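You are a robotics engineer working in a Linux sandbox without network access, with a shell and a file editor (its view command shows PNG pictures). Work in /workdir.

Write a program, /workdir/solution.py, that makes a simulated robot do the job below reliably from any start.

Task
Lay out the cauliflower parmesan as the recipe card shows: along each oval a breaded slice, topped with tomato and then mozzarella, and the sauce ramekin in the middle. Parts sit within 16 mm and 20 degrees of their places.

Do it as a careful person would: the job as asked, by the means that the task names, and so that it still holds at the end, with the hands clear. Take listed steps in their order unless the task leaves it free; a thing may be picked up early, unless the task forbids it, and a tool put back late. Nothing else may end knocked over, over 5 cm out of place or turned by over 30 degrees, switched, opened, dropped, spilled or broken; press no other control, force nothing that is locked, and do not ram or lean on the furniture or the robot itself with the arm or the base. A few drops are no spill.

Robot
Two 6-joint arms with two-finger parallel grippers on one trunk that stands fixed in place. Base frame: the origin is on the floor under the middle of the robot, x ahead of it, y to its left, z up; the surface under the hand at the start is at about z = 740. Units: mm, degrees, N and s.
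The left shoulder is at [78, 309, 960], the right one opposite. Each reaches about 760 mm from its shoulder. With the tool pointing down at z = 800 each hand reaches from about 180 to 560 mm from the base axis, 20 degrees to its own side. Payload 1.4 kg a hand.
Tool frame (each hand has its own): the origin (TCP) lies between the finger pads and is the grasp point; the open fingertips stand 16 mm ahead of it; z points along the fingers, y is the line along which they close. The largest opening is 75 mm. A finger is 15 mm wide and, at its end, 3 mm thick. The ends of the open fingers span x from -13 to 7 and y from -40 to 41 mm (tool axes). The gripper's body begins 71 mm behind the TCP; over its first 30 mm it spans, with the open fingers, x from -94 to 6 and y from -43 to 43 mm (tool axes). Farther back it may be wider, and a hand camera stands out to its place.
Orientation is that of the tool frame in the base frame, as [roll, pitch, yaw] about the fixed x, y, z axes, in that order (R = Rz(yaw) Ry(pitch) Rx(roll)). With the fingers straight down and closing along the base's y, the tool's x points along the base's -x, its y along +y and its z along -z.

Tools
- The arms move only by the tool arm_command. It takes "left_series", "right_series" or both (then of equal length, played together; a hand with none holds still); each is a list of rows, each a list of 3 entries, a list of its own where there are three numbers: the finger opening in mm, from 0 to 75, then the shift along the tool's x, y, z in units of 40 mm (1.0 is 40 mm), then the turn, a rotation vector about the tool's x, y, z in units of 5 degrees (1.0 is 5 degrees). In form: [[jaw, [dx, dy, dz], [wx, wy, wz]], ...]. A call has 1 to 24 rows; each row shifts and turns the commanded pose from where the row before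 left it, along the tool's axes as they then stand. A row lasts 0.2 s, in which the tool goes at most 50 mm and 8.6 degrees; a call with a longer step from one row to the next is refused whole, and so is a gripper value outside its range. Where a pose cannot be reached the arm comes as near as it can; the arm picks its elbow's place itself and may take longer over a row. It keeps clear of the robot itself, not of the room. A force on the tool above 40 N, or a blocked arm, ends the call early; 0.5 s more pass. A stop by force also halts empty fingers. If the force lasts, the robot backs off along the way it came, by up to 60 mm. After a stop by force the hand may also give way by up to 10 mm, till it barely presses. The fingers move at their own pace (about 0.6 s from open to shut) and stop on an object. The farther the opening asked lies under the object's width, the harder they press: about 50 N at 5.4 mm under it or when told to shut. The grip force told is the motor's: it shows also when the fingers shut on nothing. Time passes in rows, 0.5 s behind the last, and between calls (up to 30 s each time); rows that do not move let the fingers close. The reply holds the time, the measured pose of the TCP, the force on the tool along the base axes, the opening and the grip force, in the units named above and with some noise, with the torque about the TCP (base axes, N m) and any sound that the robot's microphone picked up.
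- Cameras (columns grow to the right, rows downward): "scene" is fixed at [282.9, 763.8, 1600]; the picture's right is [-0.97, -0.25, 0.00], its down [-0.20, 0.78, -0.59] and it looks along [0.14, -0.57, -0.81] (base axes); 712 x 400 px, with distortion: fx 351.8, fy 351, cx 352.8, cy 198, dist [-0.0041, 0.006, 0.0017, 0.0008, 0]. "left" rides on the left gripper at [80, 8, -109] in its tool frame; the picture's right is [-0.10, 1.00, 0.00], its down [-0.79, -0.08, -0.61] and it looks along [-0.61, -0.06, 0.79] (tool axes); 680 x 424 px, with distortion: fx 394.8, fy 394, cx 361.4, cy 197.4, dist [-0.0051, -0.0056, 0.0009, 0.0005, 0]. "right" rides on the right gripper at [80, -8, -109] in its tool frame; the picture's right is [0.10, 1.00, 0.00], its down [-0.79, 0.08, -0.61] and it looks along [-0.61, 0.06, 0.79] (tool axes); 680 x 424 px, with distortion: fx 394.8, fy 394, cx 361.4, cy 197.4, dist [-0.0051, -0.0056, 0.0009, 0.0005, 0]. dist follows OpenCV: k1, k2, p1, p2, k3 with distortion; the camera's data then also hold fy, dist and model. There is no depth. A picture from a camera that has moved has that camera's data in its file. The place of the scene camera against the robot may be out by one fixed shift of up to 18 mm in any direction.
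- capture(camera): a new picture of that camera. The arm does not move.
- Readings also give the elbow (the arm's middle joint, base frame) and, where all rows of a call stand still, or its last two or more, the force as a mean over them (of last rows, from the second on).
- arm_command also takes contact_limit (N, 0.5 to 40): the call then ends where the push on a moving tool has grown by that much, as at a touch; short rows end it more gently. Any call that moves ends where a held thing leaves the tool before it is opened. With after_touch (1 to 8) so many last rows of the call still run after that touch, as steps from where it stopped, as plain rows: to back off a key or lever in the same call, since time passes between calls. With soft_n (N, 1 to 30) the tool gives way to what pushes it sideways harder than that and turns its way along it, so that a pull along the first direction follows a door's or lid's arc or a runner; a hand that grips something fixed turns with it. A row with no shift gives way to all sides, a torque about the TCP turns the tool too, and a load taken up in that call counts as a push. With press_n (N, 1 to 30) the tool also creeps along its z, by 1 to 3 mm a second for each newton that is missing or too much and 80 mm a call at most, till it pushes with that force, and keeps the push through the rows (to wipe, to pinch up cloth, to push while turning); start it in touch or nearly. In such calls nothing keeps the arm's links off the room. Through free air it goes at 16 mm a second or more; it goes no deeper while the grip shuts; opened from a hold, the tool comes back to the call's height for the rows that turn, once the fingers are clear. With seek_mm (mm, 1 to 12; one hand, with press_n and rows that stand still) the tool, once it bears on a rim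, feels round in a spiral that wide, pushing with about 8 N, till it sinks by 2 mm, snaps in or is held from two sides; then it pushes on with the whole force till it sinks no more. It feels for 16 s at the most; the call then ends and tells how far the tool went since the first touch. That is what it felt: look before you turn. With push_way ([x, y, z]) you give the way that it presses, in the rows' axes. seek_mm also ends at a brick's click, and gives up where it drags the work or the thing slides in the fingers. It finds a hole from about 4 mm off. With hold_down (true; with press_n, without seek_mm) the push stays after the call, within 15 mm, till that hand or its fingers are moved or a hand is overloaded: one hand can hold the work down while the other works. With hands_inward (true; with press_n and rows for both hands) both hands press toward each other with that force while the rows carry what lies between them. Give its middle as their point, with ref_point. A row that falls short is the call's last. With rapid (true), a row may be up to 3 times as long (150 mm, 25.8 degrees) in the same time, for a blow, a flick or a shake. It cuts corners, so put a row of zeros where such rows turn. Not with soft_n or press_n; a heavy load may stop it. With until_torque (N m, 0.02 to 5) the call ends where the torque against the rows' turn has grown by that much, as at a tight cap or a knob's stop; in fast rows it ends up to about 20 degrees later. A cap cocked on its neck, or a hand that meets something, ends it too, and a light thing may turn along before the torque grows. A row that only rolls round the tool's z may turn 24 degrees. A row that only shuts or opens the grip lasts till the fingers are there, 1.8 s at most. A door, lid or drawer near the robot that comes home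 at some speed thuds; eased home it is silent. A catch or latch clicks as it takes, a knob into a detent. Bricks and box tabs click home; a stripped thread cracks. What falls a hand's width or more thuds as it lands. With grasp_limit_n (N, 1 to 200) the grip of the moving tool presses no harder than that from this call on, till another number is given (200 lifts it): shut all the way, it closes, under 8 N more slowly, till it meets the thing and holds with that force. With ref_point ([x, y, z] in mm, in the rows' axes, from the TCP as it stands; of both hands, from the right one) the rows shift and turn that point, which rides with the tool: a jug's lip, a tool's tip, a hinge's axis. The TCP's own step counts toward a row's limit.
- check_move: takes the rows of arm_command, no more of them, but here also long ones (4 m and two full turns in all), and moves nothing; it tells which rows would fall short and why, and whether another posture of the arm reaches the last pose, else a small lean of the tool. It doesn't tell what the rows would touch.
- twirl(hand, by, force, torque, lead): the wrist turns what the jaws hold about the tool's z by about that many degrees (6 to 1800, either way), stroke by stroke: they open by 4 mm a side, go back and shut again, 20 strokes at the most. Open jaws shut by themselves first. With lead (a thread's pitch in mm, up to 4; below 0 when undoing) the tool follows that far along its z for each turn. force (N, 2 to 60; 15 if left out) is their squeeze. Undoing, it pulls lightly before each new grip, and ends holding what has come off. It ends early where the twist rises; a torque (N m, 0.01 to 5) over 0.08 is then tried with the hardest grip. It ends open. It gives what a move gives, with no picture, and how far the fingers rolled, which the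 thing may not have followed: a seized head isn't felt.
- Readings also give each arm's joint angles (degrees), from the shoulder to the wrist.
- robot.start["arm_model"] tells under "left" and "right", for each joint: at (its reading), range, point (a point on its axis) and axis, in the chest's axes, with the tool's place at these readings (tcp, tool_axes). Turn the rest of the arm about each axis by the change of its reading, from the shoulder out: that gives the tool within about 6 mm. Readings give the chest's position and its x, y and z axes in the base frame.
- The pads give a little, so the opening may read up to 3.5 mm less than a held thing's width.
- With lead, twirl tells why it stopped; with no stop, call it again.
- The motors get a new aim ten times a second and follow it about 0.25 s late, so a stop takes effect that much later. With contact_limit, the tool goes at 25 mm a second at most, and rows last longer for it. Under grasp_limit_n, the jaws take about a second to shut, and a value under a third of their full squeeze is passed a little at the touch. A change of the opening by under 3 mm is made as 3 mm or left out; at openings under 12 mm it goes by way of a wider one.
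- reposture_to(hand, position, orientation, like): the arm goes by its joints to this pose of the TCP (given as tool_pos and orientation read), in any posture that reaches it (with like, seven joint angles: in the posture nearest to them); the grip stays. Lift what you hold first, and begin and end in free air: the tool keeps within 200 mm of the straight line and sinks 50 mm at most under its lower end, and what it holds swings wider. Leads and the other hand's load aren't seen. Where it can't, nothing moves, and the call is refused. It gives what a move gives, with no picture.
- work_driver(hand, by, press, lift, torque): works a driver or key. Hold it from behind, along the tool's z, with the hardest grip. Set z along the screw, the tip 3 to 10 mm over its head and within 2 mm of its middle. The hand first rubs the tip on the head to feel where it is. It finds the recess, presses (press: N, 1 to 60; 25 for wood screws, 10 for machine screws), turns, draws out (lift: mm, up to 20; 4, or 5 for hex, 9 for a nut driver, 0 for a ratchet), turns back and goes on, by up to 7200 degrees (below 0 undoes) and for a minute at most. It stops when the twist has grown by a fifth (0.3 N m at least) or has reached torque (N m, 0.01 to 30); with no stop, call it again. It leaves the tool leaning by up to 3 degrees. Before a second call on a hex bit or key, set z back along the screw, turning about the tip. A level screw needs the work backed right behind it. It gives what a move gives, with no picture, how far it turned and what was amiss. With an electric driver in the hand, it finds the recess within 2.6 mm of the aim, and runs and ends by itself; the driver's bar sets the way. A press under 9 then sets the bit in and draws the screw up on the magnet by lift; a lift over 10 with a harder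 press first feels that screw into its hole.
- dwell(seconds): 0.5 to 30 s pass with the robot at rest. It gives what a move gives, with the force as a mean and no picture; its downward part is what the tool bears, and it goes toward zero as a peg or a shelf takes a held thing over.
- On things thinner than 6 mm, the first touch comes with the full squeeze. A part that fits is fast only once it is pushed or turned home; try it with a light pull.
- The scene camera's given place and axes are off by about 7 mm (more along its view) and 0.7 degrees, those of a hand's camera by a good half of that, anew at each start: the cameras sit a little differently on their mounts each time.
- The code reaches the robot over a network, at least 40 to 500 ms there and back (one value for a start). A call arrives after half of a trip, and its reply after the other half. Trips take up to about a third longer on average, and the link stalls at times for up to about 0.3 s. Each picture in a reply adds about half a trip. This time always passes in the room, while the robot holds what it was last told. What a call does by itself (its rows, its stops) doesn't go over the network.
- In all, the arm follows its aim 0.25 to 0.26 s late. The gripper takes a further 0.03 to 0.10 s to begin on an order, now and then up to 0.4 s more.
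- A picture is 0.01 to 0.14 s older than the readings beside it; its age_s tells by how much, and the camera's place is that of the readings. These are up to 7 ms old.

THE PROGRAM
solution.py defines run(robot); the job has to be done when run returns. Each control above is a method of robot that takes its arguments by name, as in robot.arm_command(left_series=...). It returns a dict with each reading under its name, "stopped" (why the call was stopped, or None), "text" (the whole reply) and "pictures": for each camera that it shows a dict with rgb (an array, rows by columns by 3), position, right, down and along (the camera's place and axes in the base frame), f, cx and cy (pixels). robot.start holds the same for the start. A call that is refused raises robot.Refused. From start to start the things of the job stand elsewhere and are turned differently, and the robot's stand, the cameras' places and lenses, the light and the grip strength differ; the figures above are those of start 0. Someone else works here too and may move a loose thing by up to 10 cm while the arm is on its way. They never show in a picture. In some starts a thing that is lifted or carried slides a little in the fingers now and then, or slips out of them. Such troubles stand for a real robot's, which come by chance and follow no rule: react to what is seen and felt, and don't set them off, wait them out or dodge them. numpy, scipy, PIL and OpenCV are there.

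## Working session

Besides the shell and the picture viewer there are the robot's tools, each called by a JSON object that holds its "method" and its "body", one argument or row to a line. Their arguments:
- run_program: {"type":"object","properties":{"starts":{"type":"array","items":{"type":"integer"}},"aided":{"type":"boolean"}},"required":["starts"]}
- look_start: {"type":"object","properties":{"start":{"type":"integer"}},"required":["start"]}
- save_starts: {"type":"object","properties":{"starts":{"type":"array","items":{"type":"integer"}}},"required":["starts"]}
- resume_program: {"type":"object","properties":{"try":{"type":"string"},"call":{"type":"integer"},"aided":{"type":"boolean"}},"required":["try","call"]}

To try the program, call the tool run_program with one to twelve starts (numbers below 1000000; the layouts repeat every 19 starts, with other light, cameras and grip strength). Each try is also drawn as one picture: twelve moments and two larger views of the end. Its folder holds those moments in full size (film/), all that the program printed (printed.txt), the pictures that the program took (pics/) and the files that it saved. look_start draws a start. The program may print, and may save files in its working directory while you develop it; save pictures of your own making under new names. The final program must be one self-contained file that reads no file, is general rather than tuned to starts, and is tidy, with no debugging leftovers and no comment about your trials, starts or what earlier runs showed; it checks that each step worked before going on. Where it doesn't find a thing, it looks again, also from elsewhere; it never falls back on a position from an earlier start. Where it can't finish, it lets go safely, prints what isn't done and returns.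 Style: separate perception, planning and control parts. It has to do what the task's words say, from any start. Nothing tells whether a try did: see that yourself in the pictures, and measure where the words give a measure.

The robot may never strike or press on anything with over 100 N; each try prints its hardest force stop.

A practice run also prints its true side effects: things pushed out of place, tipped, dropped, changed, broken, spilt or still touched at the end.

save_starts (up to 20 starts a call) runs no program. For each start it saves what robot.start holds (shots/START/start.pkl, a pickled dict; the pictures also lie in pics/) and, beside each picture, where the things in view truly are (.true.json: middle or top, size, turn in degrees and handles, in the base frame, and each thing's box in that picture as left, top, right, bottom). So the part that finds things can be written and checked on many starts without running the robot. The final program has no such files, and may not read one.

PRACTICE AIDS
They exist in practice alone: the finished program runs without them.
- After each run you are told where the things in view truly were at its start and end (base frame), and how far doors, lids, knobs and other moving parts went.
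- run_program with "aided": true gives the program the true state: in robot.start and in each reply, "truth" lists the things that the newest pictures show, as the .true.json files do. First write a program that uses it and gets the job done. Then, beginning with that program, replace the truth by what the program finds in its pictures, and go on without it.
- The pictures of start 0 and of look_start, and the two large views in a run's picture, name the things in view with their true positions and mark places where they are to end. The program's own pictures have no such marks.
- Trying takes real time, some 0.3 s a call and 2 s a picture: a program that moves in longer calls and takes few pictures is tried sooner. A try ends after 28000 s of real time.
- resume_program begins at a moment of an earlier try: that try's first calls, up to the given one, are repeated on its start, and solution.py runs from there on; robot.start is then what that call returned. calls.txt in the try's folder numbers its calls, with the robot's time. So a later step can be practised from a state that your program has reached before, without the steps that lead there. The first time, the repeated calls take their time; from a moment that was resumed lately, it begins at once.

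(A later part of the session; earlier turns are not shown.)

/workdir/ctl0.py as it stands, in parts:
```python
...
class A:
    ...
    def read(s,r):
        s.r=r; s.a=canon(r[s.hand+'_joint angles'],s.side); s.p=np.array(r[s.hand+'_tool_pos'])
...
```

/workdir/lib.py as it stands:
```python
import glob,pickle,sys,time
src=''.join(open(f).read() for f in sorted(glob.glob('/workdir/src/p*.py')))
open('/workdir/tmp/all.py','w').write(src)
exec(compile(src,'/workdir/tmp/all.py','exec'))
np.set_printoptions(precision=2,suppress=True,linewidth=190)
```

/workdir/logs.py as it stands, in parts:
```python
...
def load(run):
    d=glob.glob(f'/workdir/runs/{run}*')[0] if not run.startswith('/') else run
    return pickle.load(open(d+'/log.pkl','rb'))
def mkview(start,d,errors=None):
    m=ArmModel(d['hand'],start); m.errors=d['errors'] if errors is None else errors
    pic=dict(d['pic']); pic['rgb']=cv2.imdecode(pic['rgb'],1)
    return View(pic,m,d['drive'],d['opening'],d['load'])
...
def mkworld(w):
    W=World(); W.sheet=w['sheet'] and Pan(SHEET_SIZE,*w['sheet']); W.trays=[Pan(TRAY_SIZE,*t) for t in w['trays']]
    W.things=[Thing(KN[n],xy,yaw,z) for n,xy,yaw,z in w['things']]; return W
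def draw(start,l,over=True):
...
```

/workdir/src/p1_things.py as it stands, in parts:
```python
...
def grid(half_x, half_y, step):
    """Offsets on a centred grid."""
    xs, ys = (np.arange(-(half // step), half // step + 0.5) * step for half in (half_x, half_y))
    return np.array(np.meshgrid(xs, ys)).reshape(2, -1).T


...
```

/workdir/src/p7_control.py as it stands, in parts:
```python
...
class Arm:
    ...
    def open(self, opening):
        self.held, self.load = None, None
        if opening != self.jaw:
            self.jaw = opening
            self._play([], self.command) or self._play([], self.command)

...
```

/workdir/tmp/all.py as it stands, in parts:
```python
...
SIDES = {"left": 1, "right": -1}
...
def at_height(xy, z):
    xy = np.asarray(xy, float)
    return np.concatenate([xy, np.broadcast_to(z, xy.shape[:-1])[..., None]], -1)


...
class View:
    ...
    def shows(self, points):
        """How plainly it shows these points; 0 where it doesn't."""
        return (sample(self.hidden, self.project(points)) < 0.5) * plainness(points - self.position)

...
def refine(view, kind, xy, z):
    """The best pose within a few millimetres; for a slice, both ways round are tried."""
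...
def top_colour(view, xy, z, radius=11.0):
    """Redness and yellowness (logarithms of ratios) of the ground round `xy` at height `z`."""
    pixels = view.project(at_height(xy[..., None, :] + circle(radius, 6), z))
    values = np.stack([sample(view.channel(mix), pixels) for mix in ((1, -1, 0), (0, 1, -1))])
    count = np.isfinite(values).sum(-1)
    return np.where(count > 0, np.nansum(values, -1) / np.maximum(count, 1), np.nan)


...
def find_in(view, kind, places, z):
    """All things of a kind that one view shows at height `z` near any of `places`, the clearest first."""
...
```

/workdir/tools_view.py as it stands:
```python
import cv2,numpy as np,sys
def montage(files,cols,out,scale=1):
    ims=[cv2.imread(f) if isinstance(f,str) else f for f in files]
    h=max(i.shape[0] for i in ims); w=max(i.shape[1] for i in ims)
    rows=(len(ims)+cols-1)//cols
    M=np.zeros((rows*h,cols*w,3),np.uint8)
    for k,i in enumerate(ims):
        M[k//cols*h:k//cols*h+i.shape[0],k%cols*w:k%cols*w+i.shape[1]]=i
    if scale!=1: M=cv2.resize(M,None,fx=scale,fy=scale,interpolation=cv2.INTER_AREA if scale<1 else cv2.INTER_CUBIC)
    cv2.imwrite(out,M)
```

```bash
cd /workdir; cat > t13.py <<'EOF'
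from logs import *
start,L=load(sys.argv[1]); out=[];last=None;t=0;on=False
for l in L:
    if l[0]=='call' and l[2]!='capture':
        r=l[4]
        if l[3].get('grasp_limit_n')==200 or (last and l[1]==last+1 and l[2]!='arm_command'):
            if not out or l[1]>last+1: out.append('#%d'%l[1])
            h=min(SIDES,key=lambda h:r[h+'_tool_pos'][2]); last=l[1]
            out[-1]+=' %s%.1f/%.1f%s'%({'dwell':'d','reposture_to':'r'}.get(l[2],'| '),r[h+'_grip_width'],r[h+'_finger_force'],'!' if r['stopped'] else '')
        t=r['time_s']
print('\n'.join(out))
EOF
for s in 1 2 3 4; do echo start $s; python t13.py 012_start$s; done; grep -v "^   [sbu](" runs/012_start4/trace.txt | cut -c1-170 | tail -62 | head -50
```

```text
start 1
#236 | 56.4/0.2 | 52.4/0.0 | 47.4/1.8! r47.3/1.6 d47.3/1.7 d47.3/1.7 | 43.2/4.5 d43.2/4.2 d43.2/4.7
#265 | 56.0/0.1 | 53.0/0.1 | 47.0/2.0! r46.9/1.7 d46.9/1.8 d46.9/1.5 | 43.6/3.4! r43.7/4.4 d43.7/3.7 d43.7/3.9
#291 | 56.8/0.1 | 52.7/0.0 | 47.0/1.4! r47.0/1.6 d47.0/1.3 d47.0/1.5 | 43.7/3.4! r43.8/3.8 d43.8/3.9 d43.7/4.2
#329 | 56.2/0.6 | 52.7/2.8 | 48.7/0.0! r49.0/0.5 d49.0/0.7 d49.0/1.2 | 42.0/4.7! r45.7/6.6 d43.4/4.0 d43.4/3.3
start 2
#219 | 56.6/0.3 | 52.5/0.8 | 47.7/1.9! r47.7/1.1 d47.7/1.2 d47.7/0.8 | 43.3/3.5 d43.3/4.0 d43.3/4.5
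#249 | 56.2/0.0 | 52.2/0.0 | 48.5/1.1! r48.5/0.8 d48.5/1.1 d48.5/0.7 | 42.5/3.9! r42.9/4.6 d42.9/3.9 d42.9/4.2
#312 | 55.9/0.0 | 52.9/0.1 | 47.7/0.8! r47.4/1.5 d47.4/1.1 d47.4/1.5 | 44.8/0.1! r44.0/1.2 d44.0/0.9 d44.0/0.7
#350 | 57.0/0.3 | 52.9/0.0 | 47.7/1.4! r47.7/1.3 d47.4/1.5 d47.4/1.1 | 43.7/7.6 d44.0/1.1 d44.0/1.0
#407 | 56.2/0.0 | 52.2/0.1 | 48.5/0.7! r48.5/0.7 d48.5/0.7 d48.5/0.4 | 43.7/2.1 d44.0/3.8 d44.0/3.2
start 3
#240 | 56.2/0.1 | 53.0/0.1 | 47.2/2.3! r46.8/1.6 d46.8/1.8 d46.8/1.7 | 44.1/0.4! r44.5/1.6 d44.5/1.3 d44.5/1.3
#271 | 56.2/0.1 | 52.3/0.0 | 47.2/1.6! r47.2/1.5 d47.2/1.6 d47.2/1.9 | 44.1/0.1! r44.5/1.8 d44.5/1.6 d44.5/1.4
#299 | 56.2/0.1 | 52.3/0.0 | 48.4/0.8 d48.4/0.8 d48.4/0.7 | 44.9/0.6 d44.9/0.0 d44.9/0.3
#352 | 56.6/0.1 | 52.6/0.1 | 48.8/0.2 d48.8/0.1 d48.8/0.0 | 43.3/0.9! r43.3/1.2 d43.3/1.2 d43.3/1.4
#415 | 56.2/0.0 | 52.3/0.0 | 47.6/0.8! r47.6/1.6 d47.6/1.3 d47.6/1.3 | 44.5/8.5 d43.3/4.4 d43.3/3.6
start 4
#280 | 56.0/0.3 | 52.0/0.4 | 47.4/1.9! r47.4/1.6 d47.3/1.8 d47.3/1.4 | 44.0/3.6! r44.0/4.0 d44.0/3.9 d44.0/3.9
#325 | 56.0/0.0 | 52.1/0.2 | 48.3/0.7! r48.3/1.2 d48.3/1.1 d48.3/1.2 | 44.2/0.1! r44.4/1.0 d44.4/0.8 d44.4/1.2
   #245 confirm [-0.5 -3.2] -0.0 views 1
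#245 left breaded slice [395.9 350.6] -> [544.8 -13.9] cost 2.2
   #248 confirm [-1. -2.] 1.5 views 1
   #251 look [ 0.5 -2.5]
   #253 down [394.9 340.4 764.1] gap [-0.5  0.4 -1.3] w 74.5 0.0
   #254 grip 51.4 8.1
   #257 place [2.2 0.8] 0.2 views 1
   #262 down [546.2  -7.5 764.9] gap [ 2.4 -0.6  0.3] w 51.0 6.3
   #267 confirm [-6.1 -1.8] -6.1 views 1
#267 right tomato slice [ 407.4 -349.7] -> [446.4 -27.2] cost 0.1
   #272 confirm [-1.7  2. ]  views 1
   #276 look [ 0.2 -1.5]
   #279 down [ 405.  -350.2  762. ] gap [ 1.6 -0.2  2. ] w 71.0 0.1
   #282 STOP stopped in row 2 (right hand): the held thing left the tool; the commanded pose is now the []
   #286 STOP stopped in row 2 (right hand): the held thing left the tool; the commanded pose is now the []
   #289 grip 44.0 3.9
   #292 place [-0.4  0.7] 0.2 views 1
   #298 down [444.8 -27.4 777.5] gap [ 2.1  2.3 -0.6] w 44.0 4.0
   #302 confirm [1.  0.6]  views 1
#302 right tomato slice [ 512.2 -284.4] -> [545.6 -10.9] cost 0.8
   #304 confirm [ 2.5 -0.8]  views 1
Looking again: a tomato slice does not lie between the fingers.
#308 survey [ 514.7 -285.2]
   sheet [483.8  69.3] -82.0 trays [(array([501.9, 399.1]), -4), (array([ 415. , -276.6]), -6)]
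#318 right tomato slice [ 514.2 -285.8] -> [545.6 -10.9] cost 0.8
   #320 confirm [0.5 0.2]  views 1
   #323 look [0. 0.]
   #324 down [ 510.7 -285.6  762.8] gap [3.4 0.3 1.8] w 71.0 0.0
   #327 STOP stopped in row 2 (right hand): the held thing left the tool; the commanded pose is now the []
   #331 STOP stopped in row 2 (right hand): the held thing left the tool; the commanded pose is now the []
   #334 grip 44.4 1.2
   #337 place [-0.1 -0.5] -0.1 views 1
Looking again: a tomato slice slipped out.
   #347 STOP stopped in row 10 (right hand): the arm was blocked (hand on something outside); the comma []
Stopping: the right arm was stopped: stopped in row 10 (right hand): the arm was blocked (hand on something outside); the commanded pose is now the measured one.
   #349 STOP stopped in row 7 (right hand): the force on the tool passed its limit at 40 N (the reading []
Traceback (most recent call last):
  File "solution.py", line 1810, in run
    _run(robot)
    ~~~~^^^^^^^
  File "solution.py", line 1710, in run
    cook.finish()
    ~~~~~~~~~~~^^
  File "solution.py", line 1696, in finish
    self.let_go()
    ~~~~~~~~~~~^^
  File "solution.py", line 1692, in let_go
    arm.rise()
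    ~~~~~~~~^^
  File "solution.py", line 1310, in rise
```

View /workdir/runs/012_start4/film.png

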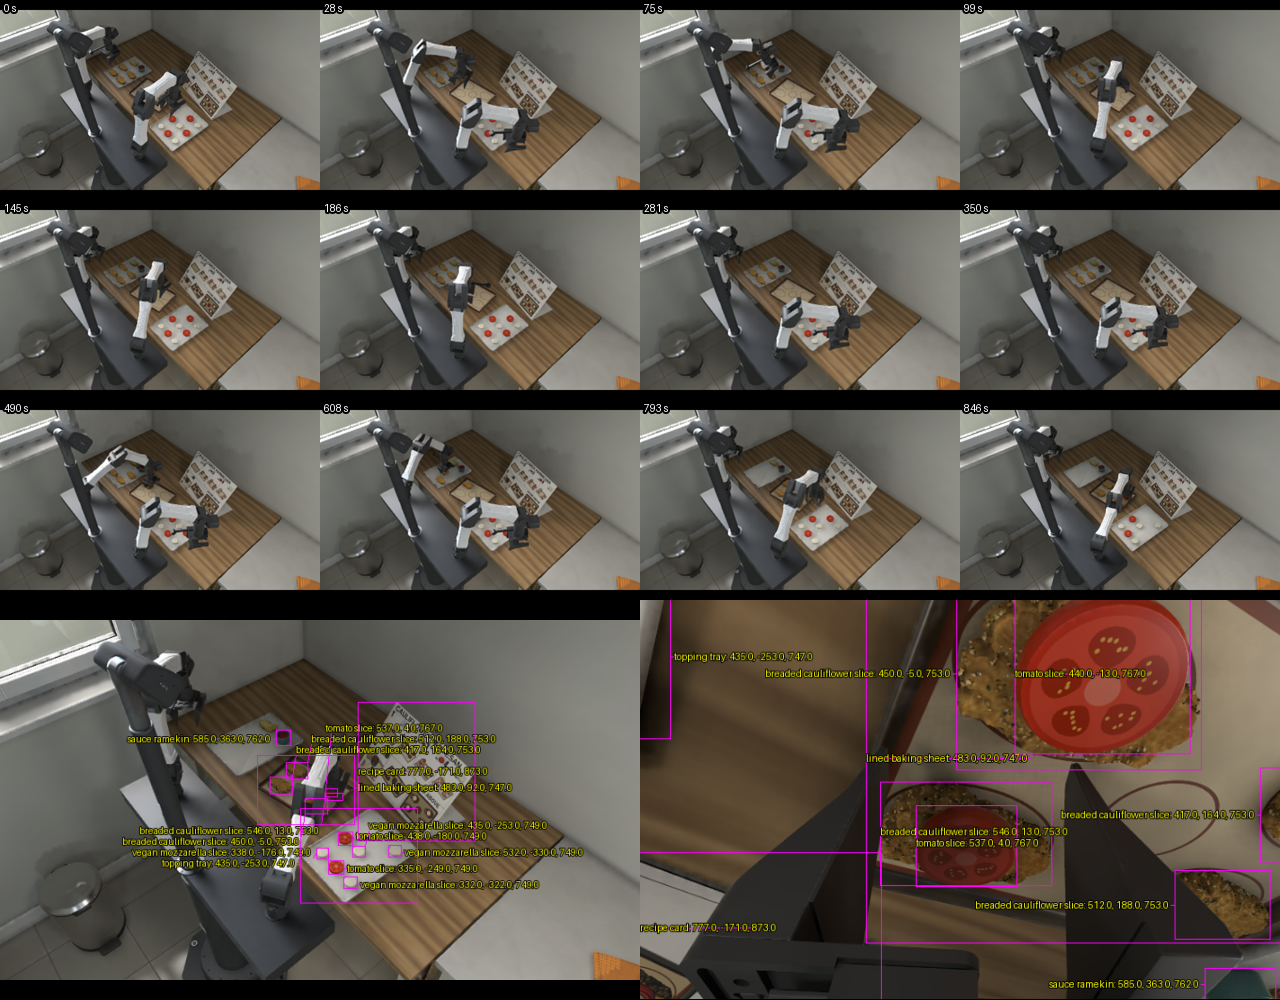

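```bash
cd /workdir && python - <<'EOF'
from logs import *
start,L=load('012_start4')
for l in L:
    if l[0]=='call' and 333<=l[1]<=350 and l[2]!='capture':
        r=l[4]; print(l[1],l[2],r['time_s'],r['right_tool_pos'],r['right_joint angles'],r['right_force'],r['right_grip_width'],r['right_finger_force'],(r['stopped'] or '')[:70])
    if l[0]=='move' and 333<=l[1]<=350: d=l[2]; print('    ',d['kind'],d['goal'],d['pose'],d['command']-d['joints'])
EOF
tail -22 runs/012_start4/calls.txt | cut -c1-250
```

```text
333 dwell 816.3 [531.6, -257.2, 770.5] [4.5, 44.3, 0.0, 93.7, 17.3, 89.0, 3.3] [0.2, -0.1, 0.2] 44.4 0.8 
334 dwell 817.5 [531.6, -257.2, 770.5] [4.5, 44.3, 0.0, 93.7, 17.3, 89.0, 3.3] [0.2, -0.6, -0.3] 44.4 1.2 
335 arm_command 820.9 [529.5, -257.8, 833.0] [4.5, 37.0, 0.0, 90.4, 27.7, 89.0, 3.2] [-1.1, 0.4, -2.3] 44.4 1.1 
     shift [ 506.81 -286.92  821.5 ] [ 505.7  -287.04  821.53    0.23   18.59] [ 0.   -1.86 -1.83  1.43  0.    0.  ]
336 arm_command 826.3 [518.3, 14.3, 861.3] [33.9, 57.0, 0.0, 48.2, 49.8, 90.0, 6.3] [-2.6, -2.7, 0.0] 44.4 0.5 
     go [513.2  -26.83 847.6 ] [515.3  -27.49 847.96  26.33  18.7 ] [ 0.44  1.27 -0.49  0.77 -0.74 -0.64]
338 arm_command 828.6 [545.1, 27.8, 832.4] [33.5, 69.0, 0.0, 31.9, 52.9, 89.3, 4.7] [-4.8, -4.0, -0.8] 44.4 0.9 
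     go [541.94 -13.31 821.5 ] [540.95 -13.1  817.93  27.7   19.84] [-0.39  1.73 -2.21  1.71  1.09  1.13]
339 arm_command 830.8 [538.5, 23.8, 791.2] [33.5, 71.5, 0.0, 35.7, 49.3, 89.2, 4.4] [4.7, 3.1, 4.7] 44.4 0.8 
     shift [541.94 -13.31 795.  ] [533.19 -17.65 777.13  28.04  16.97] [-0.39 -0.23  1.05 -2.16  0.99  0.83]
340 arm_command 832.1 [541.1, 25.9, 790.3] [33.6, 71.6, 0.0, 35.9, 48.3, 89.2, 4.4] [-6.9, -3.8, 2.6] 44.3 0.4 
341 dwell 833.4 [541.2, 26.0, 790.3] [33.6, 71.6, 0.0, 35.9, 48.3, 89.2, 4.4] [-6.1, -4.2, 2.4] 44.3 0.8 
342 dwell 834.6 [541.3, 26.0, 790.3] [33.6, 71.6, 0.0, 35.8, 48.3, 89.2, 4.4] [-5.2, -4.1, 2.4] 44.3 0.7 
     nudge [8.75 4.34 0.  ] [535.58 -14.72 776.69  28.18  17.8 ] [-0.49  1.67  0.95 -3.42  0.99  0.83]
343 arm_command 835.9 [541.5, 25.5, 790.1] [33.5, 71.4, 0.0, 36.2, 47.9, 89.2, 4.4] [-7.6, -4.7, 4.6] 44.3 0.3 
344 dwell 837.2 [541.6, 25.6, 790.1] [33.5, 71.4, 0.0, 36.2, 47.9, 89.1, 4.4] [-5.7, -2.8, 3.7] 44.4 0.1 
345 dwell 838.4 [541.6, 25.6, 790.1] [33.5, 71.5, 0.0, 36.2, 47.9, 89.1, 4.4] [-6.5, -4.2, 4.0] 44.4 0.9 
346 arm_command 839.7 [546.0, 31.3, 791.8] [33.5, 71.9, 0.0, 35.3, 47.0, 88.4, 4.4] [-0.6, 1.1, 4.6] 71.3 0.0 
347 arm_command 842.5 [526.2, 15.8, 798.3] [33.3, 72.2, 0.0, 31.8, 56.3, 88.5, 3.9] [-1.5, 0.6, 3.7] 71.3 0.1 stopped in row 10 (right hand): the arm was blocked (hand on something
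348 reposture_to 843.4 [515.9, 9.8, 775.2] [33.4, 75.5, 0.0, 30.1, 58.6, 88.5, 3.9] [5.7, 3.3, -0.7] 71.4 0.1 
349 arm_command 845.4 [511.8, 7.5, 807.1] [33.1, 71.7, 0.0, 30.5, 61.9, 87.3, 4.0] [-1.9, -2.2, 3.5] 71.3 0.1 stopped in row 7 (right hand): the force on the tool passed its limit 
350 reposture_to 846.3 [505.1, 3.5, 791.9] [33.1, 73.1, 0.0, 30.9, 62.4, 87.2, 4.0] [-1.1, -0.2, -1.7] 71.4 0.1 
329 811.9 s dwell
330 813.1 s dwell
331 814.1 s arm_command
332 815.1 s reposture_to
333 816.3 s dwell
334 817.5 s dwell
335 820.9 s arm_command
336 826.3 s arm_command
337 826.5 s capture
338 828.6 s arm_command
339 830.8 s arm_command
340 832.1 s arm_command
341 833.4 s dwell
342 834.6 s dwell
343 835.9 s arm_command
344 837.2 s dwell
345 838.4 s dwell
346 839.7 s arm_command
347 842.5 s arm_command
348 843.4 s reposture_to
349 845.4 s arm_command
350 846.3 s reposture_to
```

```bash
cd /workdir && cat > t14.py <<'EOF'
from logs import *
R=[]
for run in sys.argv[1:]:
  start,L=load(run); prev={}
  for l in L:
    if l[0]=='move':
        d=l[2]; p=prev.get(d['hand']); prev[d['hand']]=d
        if p is None: continue
        goal=d['goal'] if d['kind']!='nudge' else p['pose'][:3]+d['goal']
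        dz=goal[2]-p['pose'][2]
        k=d['kind']+('' if d['kind']!='shift' else '-up' if dz>0 else '-down' if dz<-0 and d is not None else '')
        R.append((run[-2:],l[1],k,dz,d['pose'][:3]-goal,d['joints'],d['joints']-p['joints'],d['command']-d['joints'],p['command']-p['joints'],d['held']))
for k in ('go','shift-up','shift-down','nudge'):
    for lo,hi in ((20,42),(42,55),(55,75),(75,140)):
        e=np.array([r[4] for r in R if r[2]==k and lo<r[5][2]<=hi])
        if len(e): print('%-10s j3 %3d-%3d n %3d  side med %.1f p95 %.1f max %.1f | z mean %5.1f sd %.1f min %5.1f max %4.1f'%(k,lo,hi,len(e),*np.percentile(np.hypot(e[:,0],e[:,1]),[50,95,100]),e[:,2].mean(),e[:,2].std(),e[:,2].min(),e[:,2].max()))
np.set_printoptions(precision=1)
for r in R:
    if r[2] in('shift-down','nudge') and np.linalg.norm(r[4])>6.5: print(r[0],r[1],r[2][:7],'%3.0f'%r[3],'err',r[4],'q',r[5][1:4].round(),'dq',r[6][1:4],'lead',r[8][1:4],'->',r[7][1:4],(r[9] or '-')[0])
EOF
python t14.py 010_start0 012_start1 012_start2 012_start3 012_start4
```

```text
go         j3  20- 42 n  63  side med 1.8 p95 4.9 max 10.7 | z mean   0.7 sd 3.3 min -16.2 max  7.6
go         j3  42- 55 n  85  side med 1.9 p95 8.5 max 15.2 | z mean   0.2 sd 3.1 min -15.8 max  8.5
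go         j3  55- 75 n 140  side med 1.5 p95 3.9 max 8.3 | z mean   0.7 sd 1.8 min -10.8 max  6.5
go         j3  75-140 n 413  side med 1.4 p95 3.2 max 7.1 | z mean  -0.1 sd 1.2 min  -6.0 max  6.9
shift-up   j3  20- 42 n  17  side med 1.6 p95 3.1 max 3.6 | z mean  -0.0 sd 2.9 min  -5.3 max  5.1
shift-up   j3  42- 55 n  22  side med 1.4 p95 1.9 max 2.3 | z mean  -0.4 sd 2.4 min  -2.9 max  7.3
shift-up   j3  55- 75 n  26  side med 1.6 p95 4.0 max 4.5 | z mean  -0.5 sd 1.7 min  -3.8 max  2.8
shift-up   j3  75-140 n  62  side med 1.0 p95 1.9 max 2.9 | z mean  -0.9 sd 1.8 min  -6.6 max  5.1
shift-down j3  20- 42 n  20  side med 2.1 p95 4.4 max 9.8 | z mean  -0.8 sd 5.0 min -17.9 max  5.7
shift-down j3  42- 55 n  52  side med 1.2 p95 6.4 max 17.2 | z mean   0.4 sd 3.5 min -17.1 max  7.4
shift-down j3  55- 75 n  44  side med 1.3 p95 3.4 max 7.8 | z mean   1.4 sd 1.5 min  -3.2 max  4.1
shift-down j3  75-140 n 129  side med 1.0 p95 3.3 max 6.1 | z mean   0.4 sd 1.5 min  -4.3 max  7.4
nudge      j3  20- 42 n  14  side med 1.2 p95 5.6 max 6.5 | z mean   1.2 sd 1.4 min  -0.8 max  3.9
nudge      j3  42- 55 n  41  side med 1.5 p95 11.2 max 15.6 | z mean   2.2 sd 5.2 min  -4.3 max 21.5
nudge      j3  55- 75 n  23  side med 1.6 p95 5.1 max 6.2 | z mean  -0.2 sd 2.3 min  -7.8 max  2.9
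nudge      j3  75-140 n  27  side med 1.1 p95 3.5 max 3.9 | z mean  -0.1 sd 1.2 min  -1.6 max  2.0
t0 279 shift-d -43 err [3.  5.4 6.8] q [38. 98. 24.] dq [ 3.1  4.5 -8.8] lead [-0.7  0.3 -0.4] -> [ 2.6  0.3 -0.3] -
t0 282 shift-d -27 err [3.6 0.7 7.4] q [ 40. 100.  19.] dq [ 2.1  1.8 -5.3] lead [2.6 0.1 2.1] -> [ 2.5  0.5 -0.5] -
t0 313 shift-d -21 err [-10.8  13.4 -17.1] q [67. 52. 38.] dq [ 4.5 -0.9 -0.6] lead [ 2.2 -3.2  0.7] -> [ 2.6 -6.   2.1] -
t0 314 nudge   0 err [ 5.3 -9.7  7.6] q [67. 52. 31.] dq [ 0.2  0.  -7.2] lead [ 2.6 -6.   2.1] -> [ 2.8 -6.   1.9] -
t0 315 nudge   0 err [ 5.5 -9.8  8.4] q [66. 52. 32.] dq [-1.  -0.1  0.8] lead [ 2.8 -6.   1.9] -> [-1.7 -5.9  4.1] -
t0 387 shift-d -26 err [-3.1 -1.2 -6.6] q [69. 47. 25.] dq [ 2.2  2.8 -4.3] lead [ 1.6 -1.2  0.8] -> [ 1.3  0.5 -1.1] t
t0 404 nudge   0 err [-5.6  2.7 -7.8] q [62. 56. 44.] dq [0.  1.5 0.6] lead [ 1.4  1.9 -1.5] -> [1.4 0.4 1.6] -
t1 323 nudge   0 err [-4.3  4.1 -3.7] q [64. 52. 55.] dq [0.  0.9 0.5] lead [ 1.5  1.3 -1.4] -> [1.5 0.4 1. ] -
t2 502 shift-d -37 err [ 2.6 -0.6  7.4] q [66. 47. 39.] dq [ 1.7  3.9 -6.2] lead [-2.2  0.5 -1.3] -> [ 2.   0.8 -1.4] -
t2 505 shift-d -24 err [ 0.1 -2.3  6.1] q [67. 50. 35.] dq [ 1.   2.4 -4.2] lead [1.9 0.2 1.6] -> [ 2.3  0.  -0.7] -
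t2 567 shift-d -13 err [3.2 2.6 5.4] q [71. 39. 35.] dq [ 1.3 -0.3 -2.1] lead [ 1.3  1.7 -2.2] -> [ 2.3 -1.6 -0.6] m
t3 379 shift-d -37 err [-10.1  -1.   -4.5] q [70. 44. 32.] dq [ 2.3  4.7 -6.3] lead [ 4.2 -6.2  1.9] -> [ 3.  -2.   0.5] -
t3 380 nudge   0 err [ 3.8 -4.2  4.1] q [70. 45. 29.] dq [ 0.   0.2 -3. ] lead [ 3.  -2.   0.5] -> [ 3.2 -2.2  0.9] -
t3 381 nudge   0 err [ 6.4 -6.2 13.5] q [68. 45. 30.] dq [-1.4  0.   0.2] lead [ 3.2 -2.2  0.9] -> [-1.3 -2.2  2.3] -
t3 382 nudge   0 err [ -9.2 -12.6  15.1] q [66. 46. 31.] dq [-2.2  0.8  1.7] lead [-1.3 -2.2  2.3] -> [-0.6 -3.   3. ] -
t3 384 shift-d -28 err [-8.7 -0.7 -5.6] q [66. 53. 24.] dq [ 0.2  7.4 -6.9] lead [-0.6 -3.   3. ] -> [ 2.5 -1.5  0.6] -
t3 386 nudge   0 err [-8.7 -8.3  9.8] q [64. 55. 22.] dq [-2.1  1.9 -0.1] lead [ 2.8 -1.6  0.5] -> [-0.5 -3.5  2.5] -
t3 387 nudge   0 err [ -1.8 -10.2  21.5] q [62. 55. 22.] dq [-2.  -0.1  0.1] lead [-0.5 -3.5  2.5] -> [-0.5 -3.4  2.9] -
t3 388 shift-d -51 err [-6.6 -4.2  2.9] q [65. 62. 12.] dq [  2.2   7.5 -10. ] lead [-0.5 -3.4  2.9] -> [ 2.7 -0.3  0.2] -
t3 519 shift-d -15 err [-1.2 -4.  -8.1] q [67. 42. 44.] dq [ 0.4  4.2 -3.8] lead [ 1.9 -1.8  1.7] -> [ 1.6 -0.3 -1. ] m
t4 339 shift-d -23 err [ -8.7  -4.3 -17.9] q [72. 36. 49.] dq [ 2.5  3.8 -3.6] lead [ 1.7 -2.2  1.7] -> [-0.2  1.  -2.2] t
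t4 342 nudge   0 err [-6.4 -1.4 -0.4] q [72. 36. 48.] dq [ 0.1  0.1 -1. ] lead [-0.2  1.  -2.2] -> [ 1.7  0.9 -3.4] t
```

```bash
cd /workdir && cat > t15.py <<'EOF'
from logs import *
start,L=load(sys.argv[1]); h=sys.argv[2]; np.set_printoptions(precision=1)
for l in L:
    if not int(sys.argv[3])<=l[1]<=int(sys.argv[4]): continue
    if l[0]=='call' and l[2]!='capture': r=l[4]; last='%d %s t%.1f F%s T%s'%(l[1],l[2][:4],r['time_s'],r[h+'_force'],r[h+'_ft_torque']); (l[2]!='arm_command' or r['stopped']) and print(last,r[h+'_tool_pos'],(r['stopped'] or '')[:60])
    if l[0]=='move' and l[2]['hand']==h: d=l[2]; print(last,d['kind'],d['goal'],'at',d['pose'],'q',d['joints'],'lead',d['command']-d['joints'])
EOF
python t15.py 012_start3 right 368 389; python t15.py 012_start3 left 368 389; python t15.py 010_start0 left 305 319
```

```text
369 arm_ t829.8 F[0.3, 0.6, -2.3] T[0.07, -0.07, -0.06] shift [391.5 172.9 820. ] at [394.3 172.1 819.4  53.1  25.7] q [56.1 65.8 39.7 45.6 -1.1 -0.6] lead [-0.1 -2.1 -2.3  2.4  0.9  0.5]
370 arm_ t831.8 F[-0.2, -0.5, -2.6] T[0.04, 0.0, 0.05] go [367.5 131.4 866.2] at [366.8 134.2 871.2  43.2  17.1] q [ 56.   61.4  34.9  63.9  -3.6 -10.5] lead [-0.3 -1.6 -2.1  2.2 -1.1 -0.9]
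373 arm_ t840.3 F[-2.5, 1.7, -1.9] T[-0.07, -0.01, -0.03] go [ 260. -470.  950.] at [ 258.3 -469.7  950.4  -40.1   -0.1] q [-39.2   7.6 102.9  67.4  -0.2   1.3] lead [ 0.   1.4 -1.8  1.5  0.8  0.5]
375 arm_ t848.6 F[-3.7, 6.0, -1.3] T[0.01, 0.01, 0.06] go [ 388.4 -156.3  868.6] at [ 379.9 -158.9  868.3  -67.4   25.2] q [-53.2  58.2  44.1  53.   -6.1 -13.8] lead [ 0.7  3.8 -5.7  3.6 -2.2 -0.4]
378 arm_ t851.9 F[-3.9, 4.1, 0.1] T[0.05, 0.0, 0.05] go [ 427.5 -197.1  820. ] at [ 418.1 -200.9  820.6  -71.3   35.1] q [-51.4  67.6  39.8  38.6 -11.3 -17.6] lead [ 1.5  4.2 -6.2  1.9 -2.   0.1]
379 arm_ t854.3 F[-0.7, 0.2, 1.6] T[0.05, 0.0, 0.03] shift [ 427.5 -197.1  783.3] at [ 417.4 -198.2  778.9  -72.4   34.4] q [-51.4  69.9  44.5  32.3 -11.3 -19. ] lead [ 1.5  3.  -2.   0.5 -1.7  0.1]
380 arm_ t855.5 F[0.0, -0.6, 2.0] T[0.09, 0.0, 0.05] nudge [10.1  1.   0. ] at [ 431.3 -201.3  783.   -71.7   37. ] q [-50.6  69.9  44.7  29.3 -11.2 -19.3] lead [ 1.5  3.2 -2.2  0.9 -1.8  0.4]
381 arm_ t856.9 F[2.5, -3.6, -0.3] T[-0.02, -0.02, 0.01] nudge [-3.8  4.2  0. ] at [ 433.9 -203.3  796.5  -71.6   38.1] q [-50.5  68.5  44.7  29.5 -11.3 -19.3] lead [ 1.4 -1.3 -2.2  2.3 -1.7  0.4]
382 arm_ t858.1 F[1.5, -2.1, -0.2] T[0.0, -0.01, 0.04] nudge [-6.4  6.2 -0. ] at [ 418.3 -209.7  811.7  -73.2   37.9] q [-52.   66.3  45.5  31.2 -11.3 -19.4] lead [ 1.  -0.6 -3.   3.  -1.7  0.5]
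384 arm_ t860.5 F[-0.7, -1.1, 0.8] T[0.0, 0.02, 0.04] shift [ 427.9 -197.8  783.3] at [ 419.2 -198.5  777.7  -74.4   37.2] q [-51.4  66.5  52.9  24.3 -11.5 -21.5] lead [ 1.4  2.5 -1.5  0.6 -1.8  0.3]
385 arm_ t861.8 F[-0.6, 0.5, 1.6] T[0.05, 0.0, 0.0] nudge [8.7 0.7 0. ] at [ 431.5 -200.4  782.   -73.4   39.5] q [-50.6  66.5  53.   21.8 -11.5 -21.5] lead [ 1.3  2.8 -1.6  0.5 -1.8  0.3]
386 arm_ t863.2 F[4.8, -5.0, -1.2] T[0.02, -0.02, 0.04] nudge [-3.6  2.6  0. ] at [ 419.2 -206.1  791.8  -74.8   39.8] q [-51.8  64.4  54.9  21.7 -11.6 -21.6] lead [ 0.7 -0.5 -3.5  2.5 -1.7  0.4]
387 arm_ t864.4 F[3.4, -2.9, -1.5] T[-0.01, -0.02, 0.03] nudge [ 8.7  8.3 -0. ] at [ 426.  -208.   813.3  -74.2   41.7] q [-51.4  62.4  54.8  21.8 -11.6 -21.6] lead [ 1.4 -0.5 -3.4  2.9 -1.7  0.4]
388 arm_ t869.6 F[0.0, 0.6, 5.6] T[0.02, 0.21, -0.03] shift [ 427.9 -197.8  762.3] at [ 421.3 -202.   765.2  -75.4   42. ] q [-51.4  64.6  62.3  11.8 -12.  -23. ] lead [ 1.2  2.7 -0.3  0.2 -1.2  0.3]
389 arm_ t870.9 F[-0.1, 0.0, 4.1] T[0.02, 0.18, 0.01] nudge [ 4.   4.  -2.9] at [ 421.9 -201.8  765.2  -75.6   42.2] q [-51.2  64.6  62.4  11.6 -12.5 -23. ] lead [ 1.6  3.  -0.4  0.4 -0.7  0.3]
309 arm_ t689.8 F[-3.8, 5.5, -1.0] T[-0.07, 0.01, -0.01] go [ 383.9 -135.9  855.7] at [ 368.9 -138.3  844.1  -57.4   18.4] q [-54.1  60.8  43.9  58.8  -2.3  -4.3] lead [ 0.6  3.4 -7.3  4.5 -0.2  0.2]
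312 arm_ t693.1 F[-0.3, 0.4, 0.9] T[0.04, 0.06, -0.04] go [ 405.4 -173.4  820. ] at [ 397.5 -166.   804.2  -50.6   28.3] q [-54.1  62.1  52.7  38.7   1.8   1.4] lead [ 0.8  2.2 -3.2  0.7  0.5  1.2]
313 arm_ t695.1 F[-3.6, 4.2, 1.1] T[0.04, 0.03, 0.05] shift [ 405.4 -173.4  783.6] at [ 394.6 -160.1  766.5  -51.2   25.4] q [-54.1  66.6  51.8  38.1   1.8   0.6] lead [ 0.7  2.6 -6.   2.1 -1.3 -0.2]
314 arm_ t696.3 F[-1.9, 3.0, 0.9] T[0.06, 0.03, 0.06] nudge [ 10.8 -13.4   0. ] at [ 410.7 -183.1  774.1  -51.1   32.3] q [-54.1  66.8  51.8  30.9   1.7   0.5] lead [ 0.8  2.8 -6.   1.9 -1.2 -0.1]
315 arm_ t697.6 F[0.2, -0.8, -2.5] T[-0.05, 0.01, -0.02] nudge [-5.3  9.7  0. ] at [ 410.9 -183.2  782.4  -51.2   32.5] q [-54.1  65.8  51.7  31.7   1.7   0.4] lead [ 0.9 -1.7 -5.9  4.1 -1.2 -0. ]
316 arm_ t698.8 F[0.3, 0.3, -2.0] T[-0.06, -0.07, 0.0] nudge [-5.5  9.8  0. ] at [ 406.6 -175.4  784.4  -51.2   30.4] q [-54.   65.2  51.7  34.4   1.7   0.4] lead [ 0.9 -1.5 -5.9  4.3 -1.2 -0. ]
317 arm_ t702.0 F[0.2, 1.5, 9.5] T[-0.12, 0.32, -0.09] shift [ 405.4 -173.4  762.6] at [ 402.4 -170.7  763.9  -51.3   30.3] q [-54.   65.2  56.7  29.5   1.5   0.4] lead [ 0.9  3.  -1.5 -0.1 -1.  -0. ]
318 arm_ t703.2 F[-1.1, 0.5, 8.0] T[-0.12, 0.23, -0.06] nudge [ 2.9 -2.8 -1.3] at [ 407.2 -177.8  763.9  -51.4   32.7] q [-53.9  65.2  57.6  26.2   1.1   0.4] lead [ 0.8  3.3 -2.4  1.2 -0.6 -0. ]
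319 arm_ t704.4 F[-2.5, 2.9, 7.7] T[-0.13, 0.2, -0.01] nudge [-1.8  4.  -1.3] at [ 407.  -177.5  763.8  -51.4   32.6] q [-53.9  65.2  57.6  26.3   1.1   0.4] lead [ 0.9  3.3 -2.4  2.1 -0.6 -0. ]
```

```bash
cd /workdir && cat > solution.py <<'EOF'
S=[[0,0,0],[0,0,0]]
def run(robot):
    def do(jaw,n=2,**k):
        r=robot.arm_command(right_series=[[jaw]+S]*n,**k)
        return '%.1f/%.1f%s'%(r['right_grip_width'],r['right_finger_force'],'!' if r['stopped'] else '')
    do(70,grasp_limit_n=200)
    out=[]
    for i in range(45):
        do(57); a=do(53); b=do(48); out.append(b+'>'+do(48,4).split('/')[1])
    print(' '.join(out))
EOF
```

```text
(no output)
```

{"method": "resume_program", "body": {
  "try": "010_start0",
  "call": 284,
  "aided": true
}}

```text
start 0: the program ran to its end; ended at 851 s after 181 calls; force stops 0; side effects: parm tomato2 is still touched; picture: runs/013_start0/film.png
truly, at the start (base frame, mm): lined baking sheet middle [495.0, 171.0, 747.0], turned -19.0 degrees; breaded cauliflower slice middle [416.0, 562.0, 753.0], turned -83.0 degrees; tomato slice middle [404.0, -169.0, 749.0], turned -94.0 degrees; vegan mozzarella slice middle [409.0, -96.0, 749.0], turned -94.0 degrees; breaded cauliflower slice middle [423.0, 444.0, 753.0], turned 90.0 degrees; tomato slice middle [509.0, -102.0, 749.0], turned -44.0 degrees; vegan mozzarella slice middle [399.0, -241.0, 749.0], turned -94.0 degrees; breaded cauliflower slice middle [516.0, 568.0, 753.0], turned 97.0 degrees; tomato slice middle [499.0, -248.0, 749.0], turned 6.0 degrees; vegan mozzarella slice middle [504.0, -175.0, 749.0], turned -94.0 degrees; breaded cauliflower slice middle [523.0, 450.0, 753.0], turned -90.0 degrees; tomato slice middle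 [604.0, -181.0, 749.0], turned 56.0 degrees; vegan mozzarella slice middle [599.0, -254.0, 749.0], turned -94.0 degrees; sauce ramekin middle [628.0, 455.0, 762.0], turned -87.0 degrees; topping tray middle [504.0, -175.0, 747.0], turned -94.0 degrees; cauliflower tray middle [525.0, 509.0, 747.0], turned -87.0 degrees
truly, at the end (base frame, mm): lined baking sheet middle [495.0, 171.0, 747.0], turned -19.0 degrees; breaded cauliflower slice middle [429.0, 247.0, 753.0], turned -21.0 degrees; tomato slice middle [404.0, -169.0, 749.0], turned -94.0 degrees; vegan mozzarella slice middle [409.0, -96.0, 749.0], turned -94.0 degrees; breaded cauliflower slice middle [562.0, 93.0, 753.0], turned -22.0 degrees; tomato slice middle [509.0, -102.0, 749.0], turned -44.0 degrees; vegan mozzarella slice middle [399.0, -241.0, 749.0], turned -94.0 degrees; breaded cauliflower slice middle [590.0, 187.0, 753.0], turned -19.0 degrees; tomato slice middle [505.0, -244.0, 750.0], turned 9.0 degrees; vegan mozzarella slice middle [504.0, -175.0, 749.0], turned -94.0 degrees; breaded cauliflower slice middle [395.0, 151.0, 753.0], turned -21.0 degrees; tomato slice middle [604.0, -181.0, 749.0], turned 56.0 degrees; vegan mozzarella slice middle [599.0, -254.0, 749.0], turned -94.0 degrees; sauce ramekin middle [628.0, 455.0, 762.0], turned -87.0 degrees; topping tray middle [504.0, -175.0, 747.0], turned -94.0 degrees; cauliflower tray middle [525.0, 509.0, 747.0], turned -87.0 degrees
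47.0/1.3!>1.7 46.3/2.2!>9.2 48.1/1.1!>1.2 46.8/2.0!>1.4 47.2/1.7!>1.3 46.4/2.5!>1.7 47.2/1.2!>1.4 46.1/2.4!>2.2 47.9/1.1!>1.1 47.2/9.8>1.1 47.2/1.3!>1.1 47.0/1.4!>1.3 46.3/1.9!>1.9 47.0/0.8!>1.9 46.8/1.8!>2.1 47.2/1.4!>1.4 46.8/1.0!>2.0 46.6/1.6!>1.8 47.9/1.9!>0.6 46.4/2.0!>1.9 47.2/0.9!>1.5 46.3/2.2!>10.6 46.6/1.5!>1.2 47.9/1.3!>0.7 46.1/1.7!>1.9 47.9/1.2!>2.0 46.1/2.0!>0.8 46.8/1.8!>1.1 48.1/0.8!>1.3 46.3/1.5!>0.8 47.9/1.3!>1.4 46.8/1.9!>1.7 48.1/1.4>1.2 46.8/2.0!>1.0 47.0/1.8!>1.6 47.2/1.1!>0.9 48.1/0.1!>0.5 46.6/1.8!>0.8 47.9/0.5!>0.5 47.9/1.3!>0.5 46.6/1.4!>1.4 47.7/0.9!>0.8 47.9/0.5!>0.8 46.6/1.3!>1.2 47.9/1.2!>1.2
```

```bash
cd /workdir && cat > solution.py <<'EOF'
S=[[0,0,0],[0,0,0]]
def run(robot):
    def do(jaw,n=2,**k):
        r=robot.arm_command(right_series=[[jaw]+S]*n,**k); do.r=r
        return '%.1f/%.1f%s'%(r['right_grip_width'],r['right_finger_force'],'!' if r['stopped'] else '')
    do(70,grasp_limit_n=200)
    out=[]
    for i in range(14):
        do(57); a=do(53); b=do(48); j=do.r['right_grip_width'] if do.r['stopped'] else 48
        out.append(b+'>'+do(j,2)+'>'+do(j,6))
    print(' '.join(out)); out=[]
    for i in range(30):
        do(57 if i%2 else 70); b=do(0,2,grasp_limit_n=1); out.append(b+'>'+do(0,4))
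    print(' '.join(out)); do(70)
EOF
```

```text
(no output)
```

{"method": "resume_program", "body": {
  "try": "010_start0",
  "call": 284,
  "aided": true
}}

```text
start 0: the program ran to its end; ended at 867 s after 162 calls; force stops 0; side effects: none; picture: runs/014_start0/film.png
truly, at the start (base frame, mm): lined baking sheet middle [495.0, 171.0, 747.0], turned -19.0 degrees; breaded cauliflower slice middle [416.0, 562.0, 753.0], turned -83.0 degrees; tomato slice middle [404.0, -169.0, 749.0], turned -94.0 degrees; vegan mozzarella slice middle [409.0, -96.0, 749.0], turned -94.0 degrees; breaded cauliflower slice middle [423.0, 444.0, 753.0], turned 90.0 degrees; tomato slice middle [509.0, -102.0, 749.0], turned -44.0 degrees; vegan mozzarella slice middle [399.0, -241.0, 749.0], turned -94.0 degrees; breaded cauliflower slice middle [516.0, 568.0, 753.0], turned 97.0 degrees; tomato slice middle [499.0, -248.0, 749.0], turned 6.0 degrees; vegan mozzarella slice middle [504.0, -175.0, 749.0], turned -94.0 degrees; breaded cauliflower slice middle [523.0, 450.0, 753.0], turned -90.0 degrees; tomato slice middle [604.0, -181.0, 749.0], turned 56.0 degrees; vegan mozzarella slice middle [599.0, -254.0, 749.0], turned -94.0 degrees; sauce ramekin middle [628.0, 455.0, 762.0], turned -87.0 degrees; topping tray middle [504.0, -175.0, 747.0], turned -94.0 degrees; cauliflower tray middle [525.0, 509.0, 747.0], turned -87.0 degrees
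truly, at the end (base frame, mm): lined baking sheet middle [495.0, 171.0, 747.0], turned -19.0 degrees; breaded cauliflower slice middle [429.0, 247.0, 753.0], turned -21.0 degrees; tomato slice middle [404.0, -169.0, 749.0], turned -94.0 degrees; vegan mozzarella slice middle [409.0, -96.0, 749.0], turned -94.0 degrees; breaded cauliflower slice middle [562.0, 93.0, 753.0], turned -22.0 degrees; tomato slice middle [509.0, -102.0, 749.0], turned -44.0 degrees; vegan mozzarella slice middle [399.0, -241.0, 749.0], turned -94.0 degrees; breaded cauliflower slice middle [590.0, 187.0, 753.0], turned -19.0 degrees; tomato slice middle [505.0, -245.0, 749.0], turned 9.0 degrees; vegan mozzarella slice middle [504.0, -175.0, 749.0], turned -94.0 degrees; breaded cauliflower slice middle [395.0, 151.0, 753.0], turned -21.0 degrees; tomato slice middle [604.0, -181.0, 749.0], turned 56.0 degrees; vegan mozzarella slice middle [599.0, -254.0, 749.0], turned -94.0 degrees; sauce ramekin middle [628.0, 455.0, 762.0], turned -87.0 degrees; topping tray middle [504.0, -175.0, 747.0], turned -94.0 degrees; cauliflower tray middle [525.0, 509.0, 747.0], turned -87.0 degrees
47.0/1.3!>47.0/1.7>47.0/1.4 46.3/2.3!>45.2/2.6!>45.0/2.7 46.3/2.5!>46.3/2.1>46.3/2.2 47.3/1.1!>47.3/1.6>47.3/1.1 47.0/2.0!>47.0/2.0>47.0/1.8 46.4/1.8!>46.4/1.1>46.4/2.4 46.3/1.7!>44.3/2.4!>46.4/2.0 47.2/1.1!>47.2/1.3>47.2/1.3 47.0/1.6!>47.0/1.9>47.0/1.6 47.0/1.3!>47.0/1.7>47.0/1.8 47.0/1.3!>47.0/1.3>47.0/0.8 46.6/1.2!>46.6/1.8>46.6/2.1 47.9/1.0!>47.9/1.0>47.9/1.1 46.8/1.8!>46.8/1.8>46.8/1.7
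46.8/1.5>46.8/1.3 45.5/2.3>45.5/1.9 44.3/7.7>43.4/3.8 46.4/1.8>46.4/1.8 46.6/1.7>46.6/1.4 42.8/7.0>42.1/4.7 48.4/0.7>48.4/1.1 47.0/2.5>46.8/1.5 49.0/0.5>49.0/0.7 45.0/2.7>45.0/2.6 48.2/1.1>48.2/0.8 46.3/1.3>46.3/1.5 48.4/0.9>48.4/0.3 48.6/0.3>48.6/0.2 47.2/2.0>47.0/1.2 46.4/1.9>46.4/1.8 48.6/0.6>48.6/0.2 46.3/2.3>46.1/1.5 48.2/0.9>48.2/0.5 45.9/3.5>45.5/2.2 47.3/3.3>47.0/1.2 47.5/0.3>47.7/1.2 47.2/2.0>47.0/1.7 46.8/2.9>46.4/1.9 45.2/3.1>45.0/2.2 46.6/2.7>46.4/1.9 48.4/0.8>48.4/0.5 44.8/2.8>44.8/2.4 48.2/0.3>48.2/0.9 47.0/3.2>46.6/2.1
```

```bash
cd /workdir && cat > t16.py <<'EOF'
from logs import *
import re
ims=[]
for run in sys.argv[1:]:
    start,L=load(run); T=open(glob.glob(f'runs/{run}*')[0]+'/trace.txt').read()
    for m in re.finditer(r'a (\w+) slice does not lie between the fingers.\n#(\d+) survey',T):
        l=[l for l in L if l[0]=='view' and l[1]<=int(m[2])][-1]; v=mkview(start,l[2]); W=mkworld(l[2]['world'])
        t=min(W.things,key=lambda t:np.linalg.norm(t.xy-l[2]['pose'][:2])-t.z*1e-3)
        f=refine(v,t.kind,t.xy,t.z); print(run,l[1],t.kind.name,f.xy-t.xy,'%.2f'%f.score,'seen %.2f'%(v.shows(at_height(t.outline,t.top))>0).mean(),top_colour(v,t.xy,t.top),l[2]['pose'][3:], len(find_in(v,t.kind,t.xy+grid(12,12,4),t.z)))
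        ims.append(draw(start,l))
montage(ims,3,'tmp/a.png',.75)
EOF
python t16.py 012_start1 012_start2 012_start3 012_start4
```

```text
012_start1 355 mozzarella slice [0.3 0.8] 0.41 seen 1.00 [0.03 0.13] [-60.29   4.66] 0
012_start2 278 tomato slice [-3.1 -1. ] 0.56 seen 1.00 [0.97 0.41] [30.13 34.49] 0
012_start2 384 tomato slice [-5.2 -3.9] 0.60 seen 1.00 [1.2  0.88] [49.96  5.26] 0
012_start2 453 mozzarella slice [-1.3 -0.4] 0.62 seen 1.00 [0.1  0.23] [-50.02  24.85] 0
012_start2 529 mozzarella slice [0.3 4. ] 0.60 seen 1.00 [0.08 0.21] [-50.58  39.73] 0
012_start3 329 tomato slice [-0.6  1.9] 0.56 seen 1.00 [0.91 0.38] [ 9.7  24.14] 0
012_start4 214 breaded slice [6.  2.5] 0.02 seen 1.00 [0.01 0.05] [-89.04   0.05] 0
012_start4 307 tomato slice [-3.8  0. ] 0.55 seen 1.00 [0.73 0.21] [ 0.31 19.24] 0
```

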